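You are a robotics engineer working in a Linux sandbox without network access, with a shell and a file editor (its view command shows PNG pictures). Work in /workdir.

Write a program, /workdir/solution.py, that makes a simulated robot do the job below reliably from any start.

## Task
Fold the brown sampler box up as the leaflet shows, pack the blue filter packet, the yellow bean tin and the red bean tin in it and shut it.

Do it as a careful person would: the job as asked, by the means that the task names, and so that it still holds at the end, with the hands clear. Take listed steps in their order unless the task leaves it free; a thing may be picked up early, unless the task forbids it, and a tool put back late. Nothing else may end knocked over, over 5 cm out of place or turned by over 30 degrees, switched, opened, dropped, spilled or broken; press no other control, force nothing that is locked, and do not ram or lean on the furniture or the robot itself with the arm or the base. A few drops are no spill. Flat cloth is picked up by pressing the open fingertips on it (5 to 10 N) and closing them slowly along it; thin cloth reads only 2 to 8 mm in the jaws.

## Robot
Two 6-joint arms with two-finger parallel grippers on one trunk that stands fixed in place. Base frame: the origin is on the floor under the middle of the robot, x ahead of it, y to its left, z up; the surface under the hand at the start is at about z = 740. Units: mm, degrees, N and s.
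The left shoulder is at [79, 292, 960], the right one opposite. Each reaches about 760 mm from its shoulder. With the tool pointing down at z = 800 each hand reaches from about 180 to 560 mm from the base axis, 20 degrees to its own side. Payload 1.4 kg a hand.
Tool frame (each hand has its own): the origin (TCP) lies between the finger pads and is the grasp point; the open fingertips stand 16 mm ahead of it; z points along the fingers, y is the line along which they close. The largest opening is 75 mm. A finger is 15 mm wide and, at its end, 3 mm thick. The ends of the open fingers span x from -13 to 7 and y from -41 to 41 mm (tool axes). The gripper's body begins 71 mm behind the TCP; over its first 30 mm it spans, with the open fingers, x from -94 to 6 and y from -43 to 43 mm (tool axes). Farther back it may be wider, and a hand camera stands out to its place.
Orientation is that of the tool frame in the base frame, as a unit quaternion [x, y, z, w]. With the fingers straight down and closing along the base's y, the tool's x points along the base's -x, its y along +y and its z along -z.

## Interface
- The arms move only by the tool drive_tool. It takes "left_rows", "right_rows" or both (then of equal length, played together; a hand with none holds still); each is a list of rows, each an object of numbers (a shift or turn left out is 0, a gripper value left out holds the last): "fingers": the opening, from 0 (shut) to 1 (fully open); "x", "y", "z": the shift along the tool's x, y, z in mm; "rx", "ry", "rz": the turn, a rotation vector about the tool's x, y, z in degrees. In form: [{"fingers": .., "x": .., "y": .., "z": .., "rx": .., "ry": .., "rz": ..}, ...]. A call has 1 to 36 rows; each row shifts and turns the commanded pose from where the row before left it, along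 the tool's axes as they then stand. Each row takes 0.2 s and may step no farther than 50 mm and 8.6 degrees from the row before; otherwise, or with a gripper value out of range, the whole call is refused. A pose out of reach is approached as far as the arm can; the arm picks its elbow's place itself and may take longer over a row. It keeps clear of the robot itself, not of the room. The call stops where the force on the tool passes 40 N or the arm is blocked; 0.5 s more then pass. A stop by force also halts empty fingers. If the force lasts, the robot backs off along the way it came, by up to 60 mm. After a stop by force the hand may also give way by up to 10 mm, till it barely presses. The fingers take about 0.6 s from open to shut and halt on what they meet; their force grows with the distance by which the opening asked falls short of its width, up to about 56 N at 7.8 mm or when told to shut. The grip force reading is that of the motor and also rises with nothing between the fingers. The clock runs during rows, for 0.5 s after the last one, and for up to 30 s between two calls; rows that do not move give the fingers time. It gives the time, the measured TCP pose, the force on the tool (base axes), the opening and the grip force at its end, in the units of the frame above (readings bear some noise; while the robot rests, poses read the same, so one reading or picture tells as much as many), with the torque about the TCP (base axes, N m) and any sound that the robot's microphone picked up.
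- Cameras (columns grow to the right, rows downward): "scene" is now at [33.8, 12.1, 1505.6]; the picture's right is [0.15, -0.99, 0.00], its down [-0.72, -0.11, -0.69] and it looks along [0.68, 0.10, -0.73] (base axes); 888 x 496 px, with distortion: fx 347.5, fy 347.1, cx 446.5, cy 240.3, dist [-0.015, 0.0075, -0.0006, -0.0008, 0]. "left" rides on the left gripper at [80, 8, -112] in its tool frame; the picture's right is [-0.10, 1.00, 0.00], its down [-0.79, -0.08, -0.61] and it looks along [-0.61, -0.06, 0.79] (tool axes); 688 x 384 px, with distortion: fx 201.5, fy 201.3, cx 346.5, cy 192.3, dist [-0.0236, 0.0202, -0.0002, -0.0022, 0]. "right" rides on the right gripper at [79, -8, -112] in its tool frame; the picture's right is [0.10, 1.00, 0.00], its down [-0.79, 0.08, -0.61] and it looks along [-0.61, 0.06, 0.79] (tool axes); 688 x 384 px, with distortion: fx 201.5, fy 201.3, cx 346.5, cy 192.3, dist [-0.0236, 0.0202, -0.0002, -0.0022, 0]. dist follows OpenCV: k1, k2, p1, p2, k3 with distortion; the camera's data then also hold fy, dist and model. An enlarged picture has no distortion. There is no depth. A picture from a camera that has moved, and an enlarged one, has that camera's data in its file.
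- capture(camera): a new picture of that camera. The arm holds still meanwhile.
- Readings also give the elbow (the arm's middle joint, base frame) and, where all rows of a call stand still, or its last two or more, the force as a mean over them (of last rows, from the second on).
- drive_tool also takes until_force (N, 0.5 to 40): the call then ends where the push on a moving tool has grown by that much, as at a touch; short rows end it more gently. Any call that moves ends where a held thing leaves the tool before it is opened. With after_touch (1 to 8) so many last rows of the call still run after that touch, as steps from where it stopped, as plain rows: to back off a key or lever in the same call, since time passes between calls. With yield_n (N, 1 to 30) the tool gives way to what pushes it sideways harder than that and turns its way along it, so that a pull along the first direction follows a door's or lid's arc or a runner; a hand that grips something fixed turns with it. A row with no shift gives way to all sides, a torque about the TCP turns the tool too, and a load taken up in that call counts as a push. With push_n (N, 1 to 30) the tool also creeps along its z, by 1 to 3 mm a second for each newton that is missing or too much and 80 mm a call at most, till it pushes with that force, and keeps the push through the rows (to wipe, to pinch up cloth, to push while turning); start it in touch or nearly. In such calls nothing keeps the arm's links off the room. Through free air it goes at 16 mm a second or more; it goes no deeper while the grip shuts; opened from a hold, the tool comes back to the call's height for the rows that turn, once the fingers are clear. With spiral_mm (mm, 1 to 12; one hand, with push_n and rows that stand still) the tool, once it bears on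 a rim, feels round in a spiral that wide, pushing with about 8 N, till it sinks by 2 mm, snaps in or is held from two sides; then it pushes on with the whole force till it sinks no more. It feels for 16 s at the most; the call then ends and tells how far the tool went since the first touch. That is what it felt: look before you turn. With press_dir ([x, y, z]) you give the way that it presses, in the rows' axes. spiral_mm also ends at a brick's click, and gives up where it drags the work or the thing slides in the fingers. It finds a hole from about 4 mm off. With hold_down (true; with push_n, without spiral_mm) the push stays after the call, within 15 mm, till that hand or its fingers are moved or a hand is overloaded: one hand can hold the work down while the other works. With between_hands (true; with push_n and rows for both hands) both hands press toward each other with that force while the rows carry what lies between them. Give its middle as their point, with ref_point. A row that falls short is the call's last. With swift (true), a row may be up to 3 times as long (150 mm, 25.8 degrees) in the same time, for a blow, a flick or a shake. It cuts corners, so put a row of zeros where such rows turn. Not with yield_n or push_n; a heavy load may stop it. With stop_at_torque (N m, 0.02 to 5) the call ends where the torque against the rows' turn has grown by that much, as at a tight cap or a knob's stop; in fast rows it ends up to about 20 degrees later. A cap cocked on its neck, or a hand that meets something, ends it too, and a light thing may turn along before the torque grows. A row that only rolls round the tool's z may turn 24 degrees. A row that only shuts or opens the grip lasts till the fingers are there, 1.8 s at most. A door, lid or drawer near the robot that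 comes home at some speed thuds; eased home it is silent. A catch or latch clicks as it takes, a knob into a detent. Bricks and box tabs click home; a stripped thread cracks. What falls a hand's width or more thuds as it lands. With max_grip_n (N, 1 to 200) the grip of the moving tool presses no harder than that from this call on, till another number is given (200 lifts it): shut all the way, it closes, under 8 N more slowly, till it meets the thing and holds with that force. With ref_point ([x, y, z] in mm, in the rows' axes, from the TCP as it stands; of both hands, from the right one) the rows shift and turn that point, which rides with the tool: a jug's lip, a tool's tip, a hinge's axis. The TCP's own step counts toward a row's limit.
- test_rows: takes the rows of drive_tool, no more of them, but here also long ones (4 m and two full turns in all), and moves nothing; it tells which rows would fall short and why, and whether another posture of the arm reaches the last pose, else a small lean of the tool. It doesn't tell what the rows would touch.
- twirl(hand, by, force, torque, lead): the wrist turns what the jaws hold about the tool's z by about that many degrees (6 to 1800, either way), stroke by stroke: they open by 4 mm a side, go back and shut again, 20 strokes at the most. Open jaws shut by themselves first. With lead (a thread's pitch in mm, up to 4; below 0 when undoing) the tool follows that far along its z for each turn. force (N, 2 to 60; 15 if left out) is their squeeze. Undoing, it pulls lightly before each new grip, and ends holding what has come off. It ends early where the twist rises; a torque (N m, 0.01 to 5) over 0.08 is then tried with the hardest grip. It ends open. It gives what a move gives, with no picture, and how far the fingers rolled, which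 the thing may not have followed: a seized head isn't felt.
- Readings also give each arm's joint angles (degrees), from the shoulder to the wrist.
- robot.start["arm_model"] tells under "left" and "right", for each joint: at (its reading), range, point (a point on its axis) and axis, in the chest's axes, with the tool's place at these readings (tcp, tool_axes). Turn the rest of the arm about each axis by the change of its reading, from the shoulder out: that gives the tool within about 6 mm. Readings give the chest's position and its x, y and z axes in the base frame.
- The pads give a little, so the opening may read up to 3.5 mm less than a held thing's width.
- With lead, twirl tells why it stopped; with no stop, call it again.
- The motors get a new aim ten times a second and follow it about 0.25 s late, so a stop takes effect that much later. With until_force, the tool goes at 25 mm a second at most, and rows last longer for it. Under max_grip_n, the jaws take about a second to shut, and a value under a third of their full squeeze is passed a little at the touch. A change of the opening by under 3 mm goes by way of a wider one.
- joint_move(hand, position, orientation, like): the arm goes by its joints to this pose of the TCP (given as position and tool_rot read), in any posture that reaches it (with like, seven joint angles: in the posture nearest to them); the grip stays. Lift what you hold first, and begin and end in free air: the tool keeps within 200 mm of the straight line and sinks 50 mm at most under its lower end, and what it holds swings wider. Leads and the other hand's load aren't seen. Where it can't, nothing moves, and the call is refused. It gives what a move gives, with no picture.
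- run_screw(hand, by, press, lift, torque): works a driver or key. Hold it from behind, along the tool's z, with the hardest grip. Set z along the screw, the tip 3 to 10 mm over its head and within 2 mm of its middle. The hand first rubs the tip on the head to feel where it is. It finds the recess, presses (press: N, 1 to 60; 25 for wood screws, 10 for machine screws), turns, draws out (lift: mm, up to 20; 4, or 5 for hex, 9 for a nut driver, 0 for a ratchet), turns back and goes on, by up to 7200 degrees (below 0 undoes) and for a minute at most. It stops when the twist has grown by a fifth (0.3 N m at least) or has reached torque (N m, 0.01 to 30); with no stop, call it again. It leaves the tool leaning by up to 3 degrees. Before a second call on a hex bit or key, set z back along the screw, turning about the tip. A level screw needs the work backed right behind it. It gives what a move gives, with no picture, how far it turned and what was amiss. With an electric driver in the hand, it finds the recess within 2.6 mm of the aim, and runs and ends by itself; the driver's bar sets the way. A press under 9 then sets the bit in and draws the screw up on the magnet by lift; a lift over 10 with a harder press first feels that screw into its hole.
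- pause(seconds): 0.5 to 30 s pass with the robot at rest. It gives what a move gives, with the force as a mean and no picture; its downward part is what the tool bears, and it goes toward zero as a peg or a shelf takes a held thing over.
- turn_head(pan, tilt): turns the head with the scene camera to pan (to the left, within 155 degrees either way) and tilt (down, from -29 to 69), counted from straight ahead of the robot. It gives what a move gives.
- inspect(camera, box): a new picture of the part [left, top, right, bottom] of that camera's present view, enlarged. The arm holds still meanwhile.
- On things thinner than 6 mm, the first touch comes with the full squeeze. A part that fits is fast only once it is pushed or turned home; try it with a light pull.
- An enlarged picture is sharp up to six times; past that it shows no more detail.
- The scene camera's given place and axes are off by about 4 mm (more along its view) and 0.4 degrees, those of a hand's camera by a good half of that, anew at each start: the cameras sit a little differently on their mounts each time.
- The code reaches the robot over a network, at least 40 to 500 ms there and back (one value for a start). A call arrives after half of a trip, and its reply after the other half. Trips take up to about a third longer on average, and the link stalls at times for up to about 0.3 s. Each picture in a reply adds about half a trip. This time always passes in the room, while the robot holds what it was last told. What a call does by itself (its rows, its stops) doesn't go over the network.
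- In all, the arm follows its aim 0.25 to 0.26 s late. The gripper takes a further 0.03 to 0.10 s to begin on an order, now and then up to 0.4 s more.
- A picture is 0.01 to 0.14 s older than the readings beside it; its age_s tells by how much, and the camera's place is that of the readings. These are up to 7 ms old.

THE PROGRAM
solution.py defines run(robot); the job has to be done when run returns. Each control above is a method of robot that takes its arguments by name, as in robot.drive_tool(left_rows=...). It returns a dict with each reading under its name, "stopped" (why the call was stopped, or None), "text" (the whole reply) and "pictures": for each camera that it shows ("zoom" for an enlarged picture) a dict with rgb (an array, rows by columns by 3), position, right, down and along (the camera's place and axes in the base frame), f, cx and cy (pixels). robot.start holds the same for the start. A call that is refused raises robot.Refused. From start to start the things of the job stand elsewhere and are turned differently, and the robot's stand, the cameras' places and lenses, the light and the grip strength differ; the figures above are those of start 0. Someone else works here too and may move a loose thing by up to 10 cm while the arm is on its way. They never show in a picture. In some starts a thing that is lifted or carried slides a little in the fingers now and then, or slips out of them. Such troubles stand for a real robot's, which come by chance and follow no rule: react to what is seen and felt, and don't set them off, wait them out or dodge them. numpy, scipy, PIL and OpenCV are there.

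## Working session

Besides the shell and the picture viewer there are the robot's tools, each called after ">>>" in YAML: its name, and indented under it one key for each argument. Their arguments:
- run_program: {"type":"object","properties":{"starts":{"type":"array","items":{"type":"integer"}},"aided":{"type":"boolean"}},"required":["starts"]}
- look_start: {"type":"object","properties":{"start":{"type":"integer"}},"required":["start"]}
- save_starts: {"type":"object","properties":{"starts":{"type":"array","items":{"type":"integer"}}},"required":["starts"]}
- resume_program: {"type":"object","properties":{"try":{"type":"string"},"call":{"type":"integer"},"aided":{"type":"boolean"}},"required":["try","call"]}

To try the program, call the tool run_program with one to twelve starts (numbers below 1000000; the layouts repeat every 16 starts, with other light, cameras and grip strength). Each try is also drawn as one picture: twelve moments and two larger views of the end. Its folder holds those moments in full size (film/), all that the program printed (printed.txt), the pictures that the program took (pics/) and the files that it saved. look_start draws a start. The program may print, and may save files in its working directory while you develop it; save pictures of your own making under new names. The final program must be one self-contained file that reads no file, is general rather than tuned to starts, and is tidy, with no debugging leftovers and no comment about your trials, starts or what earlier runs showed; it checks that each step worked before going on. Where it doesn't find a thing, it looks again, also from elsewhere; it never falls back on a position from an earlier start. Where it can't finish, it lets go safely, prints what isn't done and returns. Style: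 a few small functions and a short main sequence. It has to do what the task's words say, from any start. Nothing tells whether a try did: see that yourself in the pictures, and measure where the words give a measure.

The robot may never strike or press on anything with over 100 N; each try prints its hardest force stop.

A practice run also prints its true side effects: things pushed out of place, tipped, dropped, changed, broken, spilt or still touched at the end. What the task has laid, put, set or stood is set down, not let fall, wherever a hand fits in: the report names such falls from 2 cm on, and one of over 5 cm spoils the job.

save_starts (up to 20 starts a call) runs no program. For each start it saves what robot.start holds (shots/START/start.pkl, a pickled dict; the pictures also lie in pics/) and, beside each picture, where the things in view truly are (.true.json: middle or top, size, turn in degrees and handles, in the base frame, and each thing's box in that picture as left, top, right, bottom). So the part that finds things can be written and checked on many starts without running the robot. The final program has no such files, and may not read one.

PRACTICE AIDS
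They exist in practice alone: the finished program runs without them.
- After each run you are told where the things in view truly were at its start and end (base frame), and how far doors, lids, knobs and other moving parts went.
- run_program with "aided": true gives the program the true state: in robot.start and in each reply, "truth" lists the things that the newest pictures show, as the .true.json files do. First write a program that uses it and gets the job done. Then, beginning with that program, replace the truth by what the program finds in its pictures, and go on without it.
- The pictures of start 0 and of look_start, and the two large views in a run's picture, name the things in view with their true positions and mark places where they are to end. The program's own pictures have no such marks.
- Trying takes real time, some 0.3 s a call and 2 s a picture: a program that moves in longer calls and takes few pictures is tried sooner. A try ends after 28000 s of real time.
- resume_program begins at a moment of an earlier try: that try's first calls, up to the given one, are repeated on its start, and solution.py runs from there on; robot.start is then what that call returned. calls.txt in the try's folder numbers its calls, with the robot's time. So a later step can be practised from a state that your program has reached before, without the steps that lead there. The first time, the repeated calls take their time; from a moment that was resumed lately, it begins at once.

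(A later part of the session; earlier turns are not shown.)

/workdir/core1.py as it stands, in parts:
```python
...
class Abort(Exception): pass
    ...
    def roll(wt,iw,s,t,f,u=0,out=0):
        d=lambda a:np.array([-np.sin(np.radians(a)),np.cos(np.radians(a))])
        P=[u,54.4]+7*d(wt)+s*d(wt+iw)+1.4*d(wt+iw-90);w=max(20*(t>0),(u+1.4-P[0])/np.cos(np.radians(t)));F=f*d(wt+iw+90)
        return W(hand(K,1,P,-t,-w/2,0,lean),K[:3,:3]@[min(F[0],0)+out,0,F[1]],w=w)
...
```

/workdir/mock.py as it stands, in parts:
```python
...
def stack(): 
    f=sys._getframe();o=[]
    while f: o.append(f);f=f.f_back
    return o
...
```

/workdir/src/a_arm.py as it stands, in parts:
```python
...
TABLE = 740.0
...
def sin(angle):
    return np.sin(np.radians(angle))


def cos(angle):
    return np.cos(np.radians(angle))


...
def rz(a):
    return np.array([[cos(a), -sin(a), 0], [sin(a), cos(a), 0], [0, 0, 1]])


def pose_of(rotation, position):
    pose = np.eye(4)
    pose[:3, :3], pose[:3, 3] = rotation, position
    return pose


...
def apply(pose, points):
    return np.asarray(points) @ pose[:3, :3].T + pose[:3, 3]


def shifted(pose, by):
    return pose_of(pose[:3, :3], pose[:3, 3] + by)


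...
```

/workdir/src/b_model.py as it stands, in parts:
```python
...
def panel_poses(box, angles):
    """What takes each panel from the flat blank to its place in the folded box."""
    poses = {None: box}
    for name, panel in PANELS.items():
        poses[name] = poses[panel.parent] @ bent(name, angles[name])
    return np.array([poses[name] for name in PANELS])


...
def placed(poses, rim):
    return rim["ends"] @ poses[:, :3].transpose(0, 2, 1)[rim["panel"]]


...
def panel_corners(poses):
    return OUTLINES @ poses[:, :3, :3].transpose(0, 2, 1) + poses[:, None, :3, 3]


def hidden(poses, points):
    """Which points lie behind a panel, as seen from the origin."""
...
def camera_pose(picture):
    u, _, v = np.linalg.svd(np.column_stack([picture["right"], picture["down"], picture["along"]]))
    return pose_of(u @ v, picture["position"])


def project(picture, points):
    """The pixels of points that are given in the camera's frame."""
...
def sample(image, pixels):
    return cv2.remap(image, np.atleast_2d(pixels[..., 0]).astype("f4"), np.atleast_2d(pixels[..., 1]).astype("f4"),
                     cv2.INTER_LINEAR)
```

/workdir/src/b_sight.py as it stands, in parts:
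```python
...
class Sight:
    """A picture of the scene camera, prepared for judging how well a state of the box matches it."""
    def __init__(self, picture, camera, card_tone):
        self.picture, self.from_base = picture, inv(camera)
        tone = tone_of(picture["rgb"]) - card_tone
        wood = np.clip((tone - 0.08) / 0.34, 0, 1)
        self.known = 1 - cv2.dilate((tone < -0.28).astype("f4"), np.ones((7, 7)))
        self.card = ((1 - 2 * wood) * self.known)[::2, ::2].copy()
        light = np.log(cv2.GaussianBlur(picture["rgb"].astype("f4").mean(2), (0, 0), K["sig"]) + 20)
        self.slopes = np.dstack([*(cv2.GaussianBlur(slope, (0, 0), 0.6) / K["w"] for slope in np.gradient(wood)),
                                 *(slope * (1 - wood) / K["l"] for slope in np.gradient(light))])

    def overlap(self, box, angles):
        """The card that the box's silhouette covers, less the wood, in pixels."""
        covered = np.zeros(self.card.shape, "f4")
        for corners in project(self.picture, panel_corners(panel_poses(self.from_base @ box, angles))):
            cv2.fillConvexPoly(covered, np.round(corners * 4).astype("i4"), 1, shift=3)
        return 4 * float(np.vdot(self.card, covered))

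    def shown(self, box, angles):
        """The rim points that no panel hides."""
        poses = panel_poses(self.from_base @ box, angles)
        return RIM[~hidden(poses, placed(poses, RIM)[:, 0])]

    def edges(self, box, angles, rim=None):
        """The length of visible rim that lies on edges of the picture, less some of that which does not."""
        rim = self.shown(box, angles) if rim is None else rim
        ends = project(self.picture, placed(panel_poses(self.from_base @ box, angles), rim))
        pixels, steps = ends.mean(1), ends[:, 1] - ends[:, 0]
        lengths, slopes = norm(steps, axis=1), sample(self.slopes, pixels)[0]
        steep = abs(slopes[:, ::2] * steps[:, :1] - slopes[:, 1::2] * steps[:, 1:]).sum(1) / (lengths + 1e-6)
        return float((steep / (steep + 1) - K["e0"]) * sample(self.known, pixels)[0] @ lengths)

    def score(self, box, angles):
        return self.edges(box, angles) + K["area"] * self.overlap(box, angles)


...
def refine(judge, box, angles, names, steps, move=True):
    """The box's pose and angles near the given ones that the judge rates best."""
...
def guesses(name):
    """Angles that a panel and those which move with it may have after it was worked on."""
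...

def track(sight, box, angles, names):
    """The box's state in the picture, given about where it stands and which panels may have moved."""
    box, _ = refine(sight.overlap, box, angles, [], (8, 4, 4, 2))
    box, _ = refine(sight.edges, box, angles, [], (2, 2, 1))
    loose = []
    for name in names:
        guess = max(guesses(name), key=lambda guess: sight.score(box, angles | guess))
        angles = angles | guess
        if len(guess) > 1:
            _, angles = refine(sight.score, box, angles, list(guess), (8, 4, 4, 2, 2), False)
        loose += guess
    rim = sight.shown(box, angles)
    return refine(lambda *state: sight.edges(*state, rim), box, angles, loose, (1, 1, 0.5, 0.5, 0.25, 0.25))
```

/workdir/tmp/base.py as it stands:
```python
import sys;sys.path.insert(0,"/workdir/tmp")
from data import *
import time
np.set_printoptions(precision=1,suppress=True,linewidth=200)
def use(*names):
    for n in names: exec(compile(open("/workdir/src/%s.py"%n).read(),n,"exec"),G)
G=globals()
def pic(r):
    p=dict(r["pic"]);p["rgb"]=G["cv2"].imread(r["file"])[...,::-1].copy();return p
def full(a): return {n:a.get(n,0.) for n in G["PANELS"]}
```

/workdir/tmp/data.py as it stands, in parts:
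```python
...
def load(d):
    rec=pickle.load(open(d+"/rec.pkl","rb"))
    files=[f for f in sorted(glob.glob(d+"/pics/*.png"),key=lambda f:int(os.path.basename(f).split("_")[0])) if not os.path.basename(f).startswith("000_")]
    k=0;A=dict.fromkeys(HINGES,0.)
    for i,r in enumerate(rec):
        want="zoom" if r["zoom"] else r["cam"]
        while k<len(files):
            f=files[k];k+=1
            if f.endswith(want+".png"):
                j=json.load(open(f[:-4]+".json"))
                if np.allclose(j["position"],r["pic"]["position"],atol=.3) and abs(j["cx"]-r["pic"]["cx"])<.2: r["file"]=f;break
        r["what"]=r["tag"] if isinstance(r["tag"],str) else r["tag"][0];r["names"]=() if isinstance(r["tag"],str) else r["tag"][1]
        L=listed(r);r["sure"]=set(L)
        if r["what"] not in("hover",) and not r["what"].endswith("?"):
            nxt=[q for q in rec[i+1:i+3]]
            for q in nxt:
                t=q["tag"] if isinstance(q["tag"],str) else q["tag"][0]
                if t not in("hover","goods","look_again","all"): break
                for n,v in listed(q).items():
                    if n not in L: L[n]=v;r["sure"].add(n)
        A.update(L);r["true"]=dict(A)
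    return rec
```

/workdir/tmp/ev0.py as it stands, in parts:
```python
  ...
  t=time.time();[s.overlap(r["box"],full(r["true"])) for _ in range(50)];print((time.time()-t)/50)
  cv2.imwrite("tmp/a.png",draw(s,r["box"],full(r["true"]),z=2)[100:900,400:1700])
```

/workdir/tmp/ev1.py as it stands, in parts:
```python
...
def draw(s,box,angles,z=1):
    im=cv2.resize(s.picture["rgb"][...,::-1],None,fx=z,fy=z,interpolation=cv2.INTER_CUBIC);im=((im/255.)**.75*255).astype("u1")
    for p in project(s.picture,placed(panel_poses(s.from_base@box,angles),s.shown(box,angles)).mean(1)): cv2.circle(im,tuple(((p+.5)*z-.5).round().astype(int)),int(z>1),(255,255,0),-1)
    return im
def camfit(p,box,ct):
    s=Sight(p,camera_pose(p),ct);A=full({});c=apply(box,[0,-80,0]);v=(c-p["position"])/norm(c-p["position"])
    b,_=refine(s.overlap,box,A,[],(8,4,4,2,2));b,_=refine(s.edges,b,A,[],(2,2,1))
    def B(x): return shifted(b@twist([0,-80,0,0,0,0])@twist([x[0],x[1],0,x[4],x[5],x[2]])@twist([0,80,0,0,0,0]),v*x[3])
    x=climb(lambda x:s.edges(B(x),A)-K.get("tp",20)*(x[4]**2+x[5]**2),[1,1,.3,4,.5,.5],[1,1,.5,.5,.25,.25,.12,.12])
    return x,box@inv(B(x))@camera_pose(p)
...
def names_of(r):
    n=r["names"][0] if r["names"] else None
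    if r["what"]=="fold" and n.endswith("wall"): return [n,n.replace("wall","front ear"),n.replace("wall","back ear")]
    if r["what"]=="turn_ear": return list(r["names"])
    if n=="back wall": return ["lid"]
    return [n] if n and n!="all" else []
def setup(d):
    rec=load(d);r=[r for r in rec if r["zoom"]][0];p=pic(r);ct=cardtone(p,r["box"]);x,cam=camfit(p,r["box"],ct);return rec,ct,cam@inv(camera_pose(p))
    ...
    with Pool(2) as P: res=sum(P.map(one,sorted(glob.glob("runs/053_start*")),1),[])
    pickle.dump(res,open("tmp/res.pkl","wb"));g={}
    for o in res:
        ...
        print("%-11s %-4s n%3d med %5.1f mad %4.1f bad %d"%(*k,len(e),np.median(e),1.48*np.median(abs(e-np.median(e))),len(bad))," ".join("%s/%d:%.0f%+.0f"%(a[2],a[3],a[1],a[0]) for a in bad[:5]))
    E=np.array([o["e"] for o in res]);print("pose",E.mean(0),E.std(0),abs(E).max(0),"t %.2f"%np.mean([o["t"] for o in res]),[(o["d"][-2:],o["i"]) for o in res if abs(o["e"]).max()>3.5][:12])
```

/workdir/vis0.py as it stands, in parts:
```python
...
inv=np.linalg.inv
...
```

```bash
cd /workdir; python3 - <<'E'
s=open("/workdir/src/b_sight.py").read()
s=s.replace('''        for corners in project(self.picture, panel_corners(panel_poses(self.from_base @ box, angles))):
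            cv2.fillConvexPoly(covered, np.round(corners * 4).astype("i4"), 1, shift=3)
''','''        corners = project(self.picture, panel_corners(panel_poses(self.from_base @ box, angles)))
        for polygon in np.round(corners[np.isfinite(corners[:, 0, 0])] * 4).astype("i4"):
            cv2.fillConvexPoly(covered, polygon, 1, shift=3)
''')
s=s.replace('''        return RIM[~hidden(poses, placed(poses, RIM)[:, 0])]''','''        points = placed(poses, RIM).mean(1)
        return RIM[np.isfinite(points[:, 0]) & ~hidden(poses, points)]''')
a=s.index("def track")
s=s[:a]+'''def track(sight, box, angles, names):
    """The box's state in the picture, given about where it stands and which panels may have moved."""
    loose = [key for name in names for key in guesses(name)[0]]
    angles = angles | dict.fromkeys(loose, np.nan)
    box, _ = refine(sight.overlap, box, angles, [], (8, 4, 4, 2))
    rim = sight.shown(box, angles)
    box, _ = refine(lambda *state: sight.edges(*state, rim), box, angles, [], (3, 2, 1, 1))
    for name in names:
        guess = max(guesses(name), key=lambda guess: sight.score(box, angles | guess))
        angles = angles | guess
        if len(guess) > 1:
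            _, angles = refine(sight.score, box, angles, list(guess), (8, 4, 4, 2, 2), False)
    rim = sight.shown(box, angles)
    return refine(lambda *state: sight.edges(*state, rim), box, angles, loose, (1, 1, 0.5, 0.5, 0.25, 0.25))
'''
open("/workdir/src/b_sight.py","w").write(s)
E
export OMP_NUM_THREADS=1; time python3 tmp/ev1.py
```

```text
pinch       nw   n 31 med  -0.8 mad  0.9 bad 4 16/40:33+2 16/42:41+3 17/40:36+5 29/40:32+4
bring_home  nw   n 11 med   1.2 mad  2.8 bad 3 22/41:46+6 30/40:46+6 31/40:48+6
fold        nw   n 22 med  -1.1 mad  1.3 bad 8 16/50:96-29 17/48:96-31 20/52:87-22 24/47:88-21 30/43:87-20
fold        nfe  n 11 med   1.4 mad  2.1 bad 2 22/44:-40-2 24/47:-17+5
fold        nbe  n 22 med   1.3 mad  3.7 bad 8 16/50:-42+8 17/48:-43+8 18/48:-44-3 24/47:-17+5 24/50:-43-2
pinch       fw   n 39 med   8.9 mad 14.2 bad 36 16/52:16+54 16/54:28-1 16/56:38-5 17/50:16-1 17/52:27+22
fold        fw   n 19 med   0.7 mad  0.5 bad 0 
fold        ffe  n 19 med  -0.6 mad  2.3 bad 2 18/62:-33+3 29/57:-30+3
fold        fbe  n 19 med  -0.2 mad  1.3 bad 0 
pinch       I    n 42 med   1.5 mad  4.3 bad 20 17/62:7+7 17/64:15+5 17/66:22+5 18/64:8-1 18/66:18-4
turn_ear    ffe  n 10 med -175.5 mad 13.4 bad 10 16/74:88-150 17/70:87-184 18/70:87-155 21/71:86-172 22/71:87-185
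turn_ear    fw   n 14 med   1.0 mad  1.1 bad 0 
turn_ear    nfe  n 15 med -143.0 mad  8.3 bad 10 16/76:-10-42 16/78:80-149 17/72:-10-52 17/74:87-151 21/76:87-148
turn_ear    nw   n 20 med  -0.8 mad  0.7 bad 1 31/82:89-22
roll_front  F    n 20 med  -0.8 mad  4.4 bad 10 17/76:51+3 17/78:90+11 18/77:52-7 18/79:52-7 18/81:52-7
roll_front  I    n 20 med   4.9 mad  3.8 bad 7 18/77:110+10 18/79:110+9 18/81:110+11 24/77:110+0 25/87:103+32
turn_ear    nbe  n  5 med -142.8 mad  6.6 bad 4 25/92:86-169 29/86:76-138 29/88:83-139 31/82:87-147
turn_ear    fbe  n  4 med -169.1 mad  6.9 bad 4 17/83:94-152 25/94:94-175 29/90:93-165 31/84:93-173
pinch       nwi  n 15 med  -2.4 mad  0.6 bad 1 25/105:1+1
fold        nwi  n  4 med  -0.9 mad  0.4 bad 1 29/98:92-23
pinch       fwi  n 11 med   1.6 mad  3.1 bad 4 25/114:7+47 25/116:26+10 29/102:26+12 31/104:54-1
fold        fwi  n  5 med   0.3 mad  0.2 bad 0 
pinch       flap n  8 med   2.5 mad  4.2 bad 4 25/121:4+13 29/109:8+7 29/111:29-3 31/111:35-1
fold        flap n  4 med  -0.6 mad  2.0 bad 0 
lift_lid    B    n  4 med -16.7 mad  7.6 bad 4 17/116:16-13 25/128:16+56 29/116:15-24 31/116:15-20
lift_lid    L    n  4 med  57.9 mad  1.5 bad 1 31/116:14+62
raise_back  B    n  4 med  25.5 mad  8.1 bad 4 17/118:39+30 25/130:39+32 29/118:40+21 31/118:40-24
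raise_back  L    n  4 med  38.6 mad  4.0 bad 1 17/118:39+32
press_lid   L    n  3 med  46.6 mad  0.4 bad 0 
bring_home  fw   n  1 med  -1.7 mad  0.0 bad 0 
press_front F    n  1 med  11.0 mad  0.0 bad 0 
press_front I    n  1 med -10.1 mad  0.0 bad 0 
pose [ 3.6 -2.6 -0. ] [40.9 14.9  0.8] [413.6  98.9   4.6] t 0.68 [('16', 36), ('16', 42), ('16', 44), ('16', 54), ('16', 56), ('16', 66), ('16', 72), ('17', 38), ('17', 40), ('17', 42), ('17', 45), ('17', 50)]
real	1m59.012s
user	3m31.108s
sys	0m1.035s
```

```bash
cd /workdir; python3 - <<'E'
import sys;sys.path.insert(0,"tmp")
from data import *
np.set_printoptions(precision=1,suppress=True)
rec=load("runs/053_start17")
for i in (36,37,38,39,42,43,45,46,50,51,116,117,118,119,120):
    r=rec[i];t=r["truth"][0];print(i,r["what"],r["box"][:2,3],"%.1f"%np.degrees(np.arctan2(r["box"][1,0],r["box"][0,0])),t["name"][-8:],t["centre"],t["yaw"],"B%.0f L%.0f"%(r["true"]["back wall"],r["true"]["lid"]))
E
```

```text
36 pinch [ 494.4 -131.1] -24.7 pler box [492.0, -130.0, 741.0] 155.0 B0 L-0
37 hover [ 492.1 -130. ] -24.7 pler box [492.0, -130.0, 741.0] 155.0 B0 L-0
38 pinch [ 492.  -129.9] -24.6 pler box [498.0, -133.0, 741.0] 155.0 B0 L-0
39 hover [ 497.8 -133.1] -25.0 pler box [498.0, -133.0, 741.0] 155.0 B0 L-0
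42 bring_home [407. -95.] 0.0 pler box [429.0, -97.0, 742.0] 179.0 B-0 L0
43 hover [429.  -97.6] -0.7 pler box [429.0, -97.0, 742.0] 179.0 B-0 L0
45 fold [431.2 -96.7] -0.6 pler box [441.0, -98.0, 741.0] -180.0 B0 L-0
46 hover [440.8 -97.8] 0.1 pler box [441.0, -98.0, 741.0] -180.0 B0 L-0
50 pinch [439.6 -98.1] 0.3 pler box [436.0, -99.0, 741.0] 180.0 B0 L-0
51 hover [436.  -98.8] 0.0 pler box [436.0, -99.0, 741.0] 180.0 B0 L-0
116 lift_lid [435.3  30.8] 0.7 pler box [435.0, 31.0, 741.0] -179.0 B16 L-1
117 hover [435.2  30.8] 0.6 pler box [435.0, 31.0, 741.0] -179.0 B16 L-1
118 raise_back [435.3  30.9] 0.7 pler box [435.0, 31.0, 741.0] -179.0 B39 L-0
119 blue filter packet [435.2  30.8] 0.6 pler box [435.0, 31.0, 741.0] -179.0 B39 L-0
120 blue filter packet [435.2  30.8] 0.6 pler box [435.0, 31.0, 741.0] -179.0 B39 L-0
```

```bash
cd /workdir; python3 - <<'E'
s=open("tmp/data.py").read()
s=s.replace('''        A.update(L);r["true"]=dict(A)''','''        A.update(L);r["true"]=dict(A)
        t=[t for t in r["truth"] if t["name"]=="brown sampler box"]
        if t and (abs(r["box"][:2,3]-t[0]["centre"][:2]).max()>1.1 or abs((np.degrees(np.arctan2(r["box"][1,0],r["box"][0,0]))-t[0]["yaw"])%360-180)>.6):
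            nb=rec[min(i+1,len(rec)-1)]["box"]
            if abs(nb[:2,3]-t[0]["centre"][:2]).max()<1.1: r["box"]=nb
            else:
                a=np.radians(t[0]["yaw"]+180);r["box"]=np.array([[np.cos(a),-np.sin(a),0,t[0]["centre"][0]],[np.sin(a),np.cos(a),0,t[0]["centre"][1]],[0,0,1,740],[0,0,0,1]])''')
open("tmp/data.py","w").write(s)
s=open("tmp/ev1.py").read()
s=s.replace('return list(r["names"])','return list(r["names"])[::-1]')
s=s.replace('b,_=refine(s.overlap,box,A,[],(8,4,4,2,2))','b=s.search(box,A,30,range(-2,3))')
s=s.replace('E=np.array([o["e"] for o in res])','res=[o for o in res if not(o["what"]=="press_lid" and o["true"]["lid"]<80)];E=np.array([o["e"] for o in res])')
open("tmp/ev1.py","w").write(s)
s=open("/workdir/src/b_sight.py").read()
s=s.replace('''        self.picture, self.from_base = picture, inv(camera)''','''        self.picture, self.eye, self.from_base = picture, camera[:3, 3], inv(camera)''')
s=s.replace('''        self.card = ((1 - 2 * wood) * self.known)[::2, ::2].copy()''','''        self.card = (1 - 2 * wood) * self.known''')
a=s.index("    def overlap");b=s.index("    def shown")
s=s[:a]+'''    def from_above(self, image, xs, ys, height=0):
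        """An image of the picture's size, redrawn on a level grid."""
        grid = np.stack(np.meshgrid(xs, ys, [TABLE + height], indexing="ij"), -1)[:, :, 0]
        return sample(image, project(self.picture, apply(self.from_base, grid)))

    def search(self, box, angles, reach, turns):
        """The pose within this reach and among these turns at which the box's silhouette matches best."""
        span = np.arange(-390 - reach, 391 + reach, 3)
        view, matches = self.from_above(self.card, box[0, 3] + span, box[1, 3] + span), []
        for turned in (box @ pose_of(rz(turn), 0) for turn in turns):
            rays = panel_corners(panel_poses(turned, angles)) - self.eye
            corners = self.eye + rays * (TABLE - self.eye[2]) / rays[..., 2:] - box[:3, 3]
            shape = filled((261, 261), corners[..., 1::-1] / 3 + 130)
            _, best, _, at = cv2.minMaxLoc(cv2.matchTemplate(view, shape - cv2.blur(shape, (9, 9)), cv2.TM_CCORR))
            matches.append((best, shifted(turned, [3 * at[1] - reach, 3 * at[0] - reach, 0])))
        return max(matches, key=lambda match: match[0])[1]

    def overlap(self, box, angles):
        """The card that the box's silhouette covers, less the wood, in pixels."""
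        corners = project(self.picture, panel_corners(panel_poses(self.from_base @ box, angles)))
        return float(np.vdot(self.card, filled(self.card.shape, corners)))

    def set_aside(self, box, angles):
        """Make the edges count no more that the box's known panels account for."""
        ends = project(self.picture, placed(panel_poses(self.from_base @ box, angles), self.shown(box, angles)))
        self.open = cv2.polylines(self.known.copy(), ends.round().astype("i4"), False, 0, 3)

'''+s[b:]
s=s.replace('''        self.card = (1 - 2''','''        self.open = self.known
        self.card = (1 - 2''')
s=s.replace('sample(self.known, pixels)[0]','sample(self.open, pixels)[0]')
s=s.replace('''K=dict(''','''def filled(shape, polygons):
    image = np.zeros(shape, "f4")
    for polygon in np.round(polygons[np.isfinite(polygons[:, 0, 0])] * 8).astype("i4"):
        cv2.fillConvexPoly(image, polygon, 1, shift=3)
    return image

K=dict(''')
a=s.index("def track")
s=s[:a]+'''def track(sight, box, angles, names):
    """The box's state in the picture, given about where it stands and which panels may have moved."""
    loose = [key for name in names for key in guesses(name)[0]]
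    angles = angles | dict.fromkeys(loose, np.nan)
    box = sight.search(box, angles, 30, np.arange(-6, 7, 1.5))
    rim = sight.shown(box, angles)
    box, _ = refine(lambda *state: sight.edges(*state, rim), box, angles, [], (2, 1, 1, 0.5))
    for name in names:
        sight.set_aside(box, angles)
        guess = max(guesses(name), key=lambda guess: sight.score(box, angles | guess))
        angles = angles | guess
        if len(guess) > 1:
            _, angles = refine(sight.score, box, angles, list(guess), (8, 4, 4, 2, 2), False)
    sight.open = sight.known
    rim = sight.shown(box, angles)
    return refine(lambda *state: sight.edges(*state, rim), box, angles, loose, (1, 0.5, 0.5, 0.25, 0.25))
'''
open("/workdir/src/b_sight.py","w").write(s)
E
export OMP_NUM_THREADS=1; time python3 tmp/ev1.py
```

```text
pinch       nw   n 31 med  -0.8 mad  0.6 bad 1 25/37:1-4
bring_home  nw   n 11 med  -0.7 mad  0.1 bad 0 
fold        nw   n 22 med  -0.7 mad  0.5 bad 0 
fold        nfe  n 11 med   0.4 mad  1.8 bad 1 16/47:-39+4
fold        nbe  n 22 med  -0.2 mad  1.5 bad 3 24/50:-43-3 25/54:-42-4 31/46:-44+4
pinch       fw   n 39 med  19.2 mad 29.2 bad 37 16/52:16+41 16/54:28+1 16/56:38-5 17/50:16+41 17/54:36+4
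fold        fw   n 19 med   0.4 mad  0.5 bad 0 
fold        ffe  n 19 med  -0.7 mad  1.8 bad 2 16/62:-40+2 21/55:0+6
fold        fbe  n 19 med   0.4 mad  1.6 bad 1 21/55:0+5
pinch       I    n 42 med  -0.2 mad  4.5 bad 21 16/68:16-4 17/62:7+6 17/64:15+5 17/66:22+4 18/66:18-3
turn_ear    fw   n 14 med   0.3 mad  0.7 bad 0 
turn_ear    ffe  n 10 med   4.8 mad  2.4 bad 4 16/74:88-5 21/71:86-1 24/71:82+1 25/77:86+8
turn_ear    nw   n 20 med  -0.6 mad  0.5 bad 0 
turn_ear    nfe  n 15 med   0.0 mad  1.0 bad 0 
roll_front  F    n 20 med  -2.6 mad  4.5 bad 10 16/85:52-6 16/87:52-7 17/76:51+3 17/78:90+3 24/77:52-7
roll_front  I    n 20 med   4.8 mad  4.7 bad 10 16/83:102+60 16/85:97+13 16/87:97+13 17/78:179+1 18/79:110+15
turn_ear    nbe  n  5 med   1.6 mad  0.9 bad 0 
turn_ear    fbe  n  4 med   0.6 mad  1.0 bad 0 
pinch       nwi  n 15 med  -2.6 mad  1.0 bad 1 25/103:0+0
fold        nwi  n  4 med  -0.7 mad  0.2 bad 0 
pinch       fwi  n 11 med   2.7 mad  5.5 bad 7 17/101:46-1 25/114:7+47 25/116:26+15 29/102:26+7 31/100:20+25
fold        fwi  n  5 med   0.2 mad  0.5 bad 0 
pinch       flap n  8 med  -0.4 mad  2.8 bad 3 25/121:4+13 29/109:8+3 31/111:35-11
fold        flap n  4 med  -1.5 mad  2.0 bad 0 
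lift_lid    B    n  4 med  -4.9 mad  0.7 bad 0 
lift_lid    L    n  4 med   1.7 mad  0.8 bad 0 
raise_back  B    n  4 med   0.9 mad  1.1 bad 1 31/118:40-6
raise_back  L    n  4 med  -0.5 mad  0.2 bad 0 
press_lid   L    n  3 med  46.6 mad  0.6 bad 0 
bring_home  fw   n  1 med   0.6 mad  0.0 bad 0 
press_front F    n  1 med  11.0 mad  0.0 bad 0 
press_front I    n  1 med -10.4 mad  0.0 bad 0 
pose [-0.7 -0.5  0.1] [0.7 1.4 0.2] [2.7 4.2 1.1] t 0.67 [('25', 54)]
real	1m54.230s
user	3m23.092s
sys	0m1.008s
```

```bash
cd /workdir; cat > tmp/dims.py <<'E'
__name__="x";exec(open("tmp/ev1.py").read())
acc={}
for d in sorted(glob.glob("runs/053_start*")):
    rec,ct,fix=setup(d)
    r=rec[1];p=pic(r);cam=fix@camera_pose(p);rgb=p["rgb"].astype("f4");img=cv2.GaussianBlur(rgb[...,2]-.28*rgb[...,0],(0,0),.5)
    eye=apply(inv(r["box"]),cam[:3,3])
    for n,(par,cr,O) in PANELS.items():
        c=O.mean(0)
        for k,(a,b) in enumerate(zip(O,np.roll(O,-1,0))):
            L=norm(b-a)
            if L<9: continue
            t=(b-a)/L;N=np.array([t[1],-t[0]]);N*=np.sign(N@(a-c));m=(a+b)/2
            facing=N@(eye[:2]-m)>0;z=0 if facing else 2.8;s=np.arange(-6,6.1,.25)
            P=(a+t*np.linspace(.25,.75,9)[:,None]*L)[:,None]+s[None,:,None]*N
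            v=sample(img,project(p,apply(inv(cam)@r["box"],np.dstack([P,P[...,0]*0+z])))).mean(0)
            hi,lo=v[:6].mean(),v[-6:].mean()
            if hi-lo<15: continue
            acc.setdefault((n,tuple(a),tuple(b),facing),[]).append(-6.125+.25*((v-lo)/(hi-lo)).clip(0,1).sum())
for k,v in acc.items():
    if len(v)>4: print(k[0],np.array(k[1]),np.array(k[2]),"F"*int(k[3]),len(v),"%.1f %.1f"%(np.median(v),np.std(v)))
E
python3 tmp/dims.py
```

```text
inner wall [ 81.  201.4] [ 83.5 151.5]  12 -0.1 0.2
inner wall [-83.5 151.5] [-81.  201.4] F 12 -0.4 0.1
inner wall [-81.  201.4] [ 81.  201.4]  10 0.7 1.3
lid flap [  77.  -316.5] [  65.5 -360.6]  12 -0.1 0.8
lid flap [  65.5 -360.6] [ -65.5 -360.6]  11 0.3 1.7
lid flap [ -65.5 -360.6] [ -77.  -316.5] F 10 0.3 0.9
near wall [-139.4   88.2] [-139.4  -88.2] F 11 -0.1 0.2
near front ear [-89.8 147.3] [-128.   147.3]  9 -0.1 1.2
near front ear [-128.   147.3] [-137.7  127.5] F 12 -0.5 0.6
near front ear [-137.7  127.5] [-137.7   88.2] F 12 -0.7 0.1
near back ear [ -89.8 -147.3] [-128.  -147.3]  10 0.5 0.8
near back ear [-128.  -147.3] [-137.7 -127.5] F 10 -0.4 0.3
near back ear [-137.7 -127.5] [-137.7  -88.2] F 11 -0.6 0.3
near wing [ -82.  -150.6] [ -91.  -152.3] F 11 -1.0 0.7
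near wing [ -91.  -152.3] [ -99.7 -158. ] F 11 -0.9 0.8
near wing [ -99.7 -158. ] [-108.7 -168. ] F 11 -0.3 0.6
near wing [-108.7 -168. ] [-117.7 -182. ] F 10 -0.1 0.5
near wing [-117.7 -182. ] [-126.7 -199.6] F 10 -0.1 0.5
near wing [-126.7 -199.6] [-126.7 -292. ] F 11 0.1 0.6
near wing [-126.7 -292. ] [ -82.  -309.3]  10 0.5 1.4
near tab [-31.5 204.2] [-63.  204.2]  10 -0.1 1.4
far wall [139.4  88.2] [139.4 -88.2]  12 0.1 0.2
far front ear [ 89.8 147.3] [128.  147.3]  9 -0.2 1.4
far front ear [128.  147.3] [137.7 127.5]  12 -0.2 0.6
far front ear [137.7 127.5] [137.7  88.2]  12 -0.1 0.2
far back ear [  89.8 -147.3] [ 128.  -147.3]  11 1.0 1.3
far back ear [ 128.  -147.3] [ 137.7 -127.5]  12 0.0 0.8
far back ear [ 137.7 -127.5] [137.7 -88.2]  12 -0.2 0.3
far wing [  91.  -152.3] [  99.7 -158. ]  9 -1.5 1.0
far wing [  99.7 -158. ] [ 108.7 -168. ]  12 -0.7 0.7
far wing [ 108.7 -168. ] [ 117.7 -182. ]  12 -0.5 0.5
far wing [ 117.7 -182. ] [ 126.7 -199.6]  12 -0.3 0.4
far wing [ 126.7 -199.6] [ 126.7 -292. ]  12 0.1 0.4
far wing [ 126.7 -292. ] [  82.  -309.3]  12 0.9 1.6
far tab [ 31.5 204.2] [ 63.  204.2]  10 0.2 1.5
far wing [  82.  -150.6] [  91.  -152.3] F 6 -0.6 0.9
```

```bash
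cd /workdir; cat > tmp/show.py <<'E'
import sys;args=sys.argv[1:];sys.argv=sys.argv[:1]
__name__="x";exec(open("tmp/ev1.py").read())
res=pickle.load(open("tmp/res.pkl","rb"));ims=[];S={}
for a in args:
    d,i=a.split("/");o=[o for o in res if o["d"].endswith(d) and o["i"]==int(i)][0]
    if d not in S: S[d]=setup(o["d"])
    rec,ct,fix=S[d];r=rec[o["i"]];p=pic(r);s=Sight(p,fix@camera_pose(p),ct)
    k=list(PANELS).index(o["moved"][-1] if len(o["names"])<2 else o["moved"][1]);c=project(p,panel_corners(panel_poses(s.from_base@o["box"],o["est"]))[k]);c=(c.min(0)+c.max(0))/2*2
    x,y=int(np.clip(c[0]-225,0,1776-450)),int(np.clip(c[1]-225,0,992-450))
    im=draw(s,o["box"],o["est"],2)[y:y+450,x:x+450].copy();cv2.putText(im,a+" "+" ".join("%.0f>%.0f"%(o["true"][k],o["est"][k]) for k in o["moved"]),(4,16),0,.55,(0,255,0),2);ims.append(im)
while len(ims)%4: ims.append(ims[0]*0)
cv2.imwrite("tmp/a.png",np.vstack([np.hstack(ims[i:i+4]) for i in range(0,len(ims),4)]))
E
python3 -c "
import pickle
print([(o['d'][-2:],o['i']) for o in pickle.load(open('tmp/res.pkl','rb')) if o['what']=='press_lid'])"; python3 tmp/show.py 17/62 17/66 25/77 16/83 17/78 25/121 31/111 16/52
```

```text
[('25', 142), ('25', 145), ('29', 130), ('29', 133), ('31', 130), ('31', 133)]
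```

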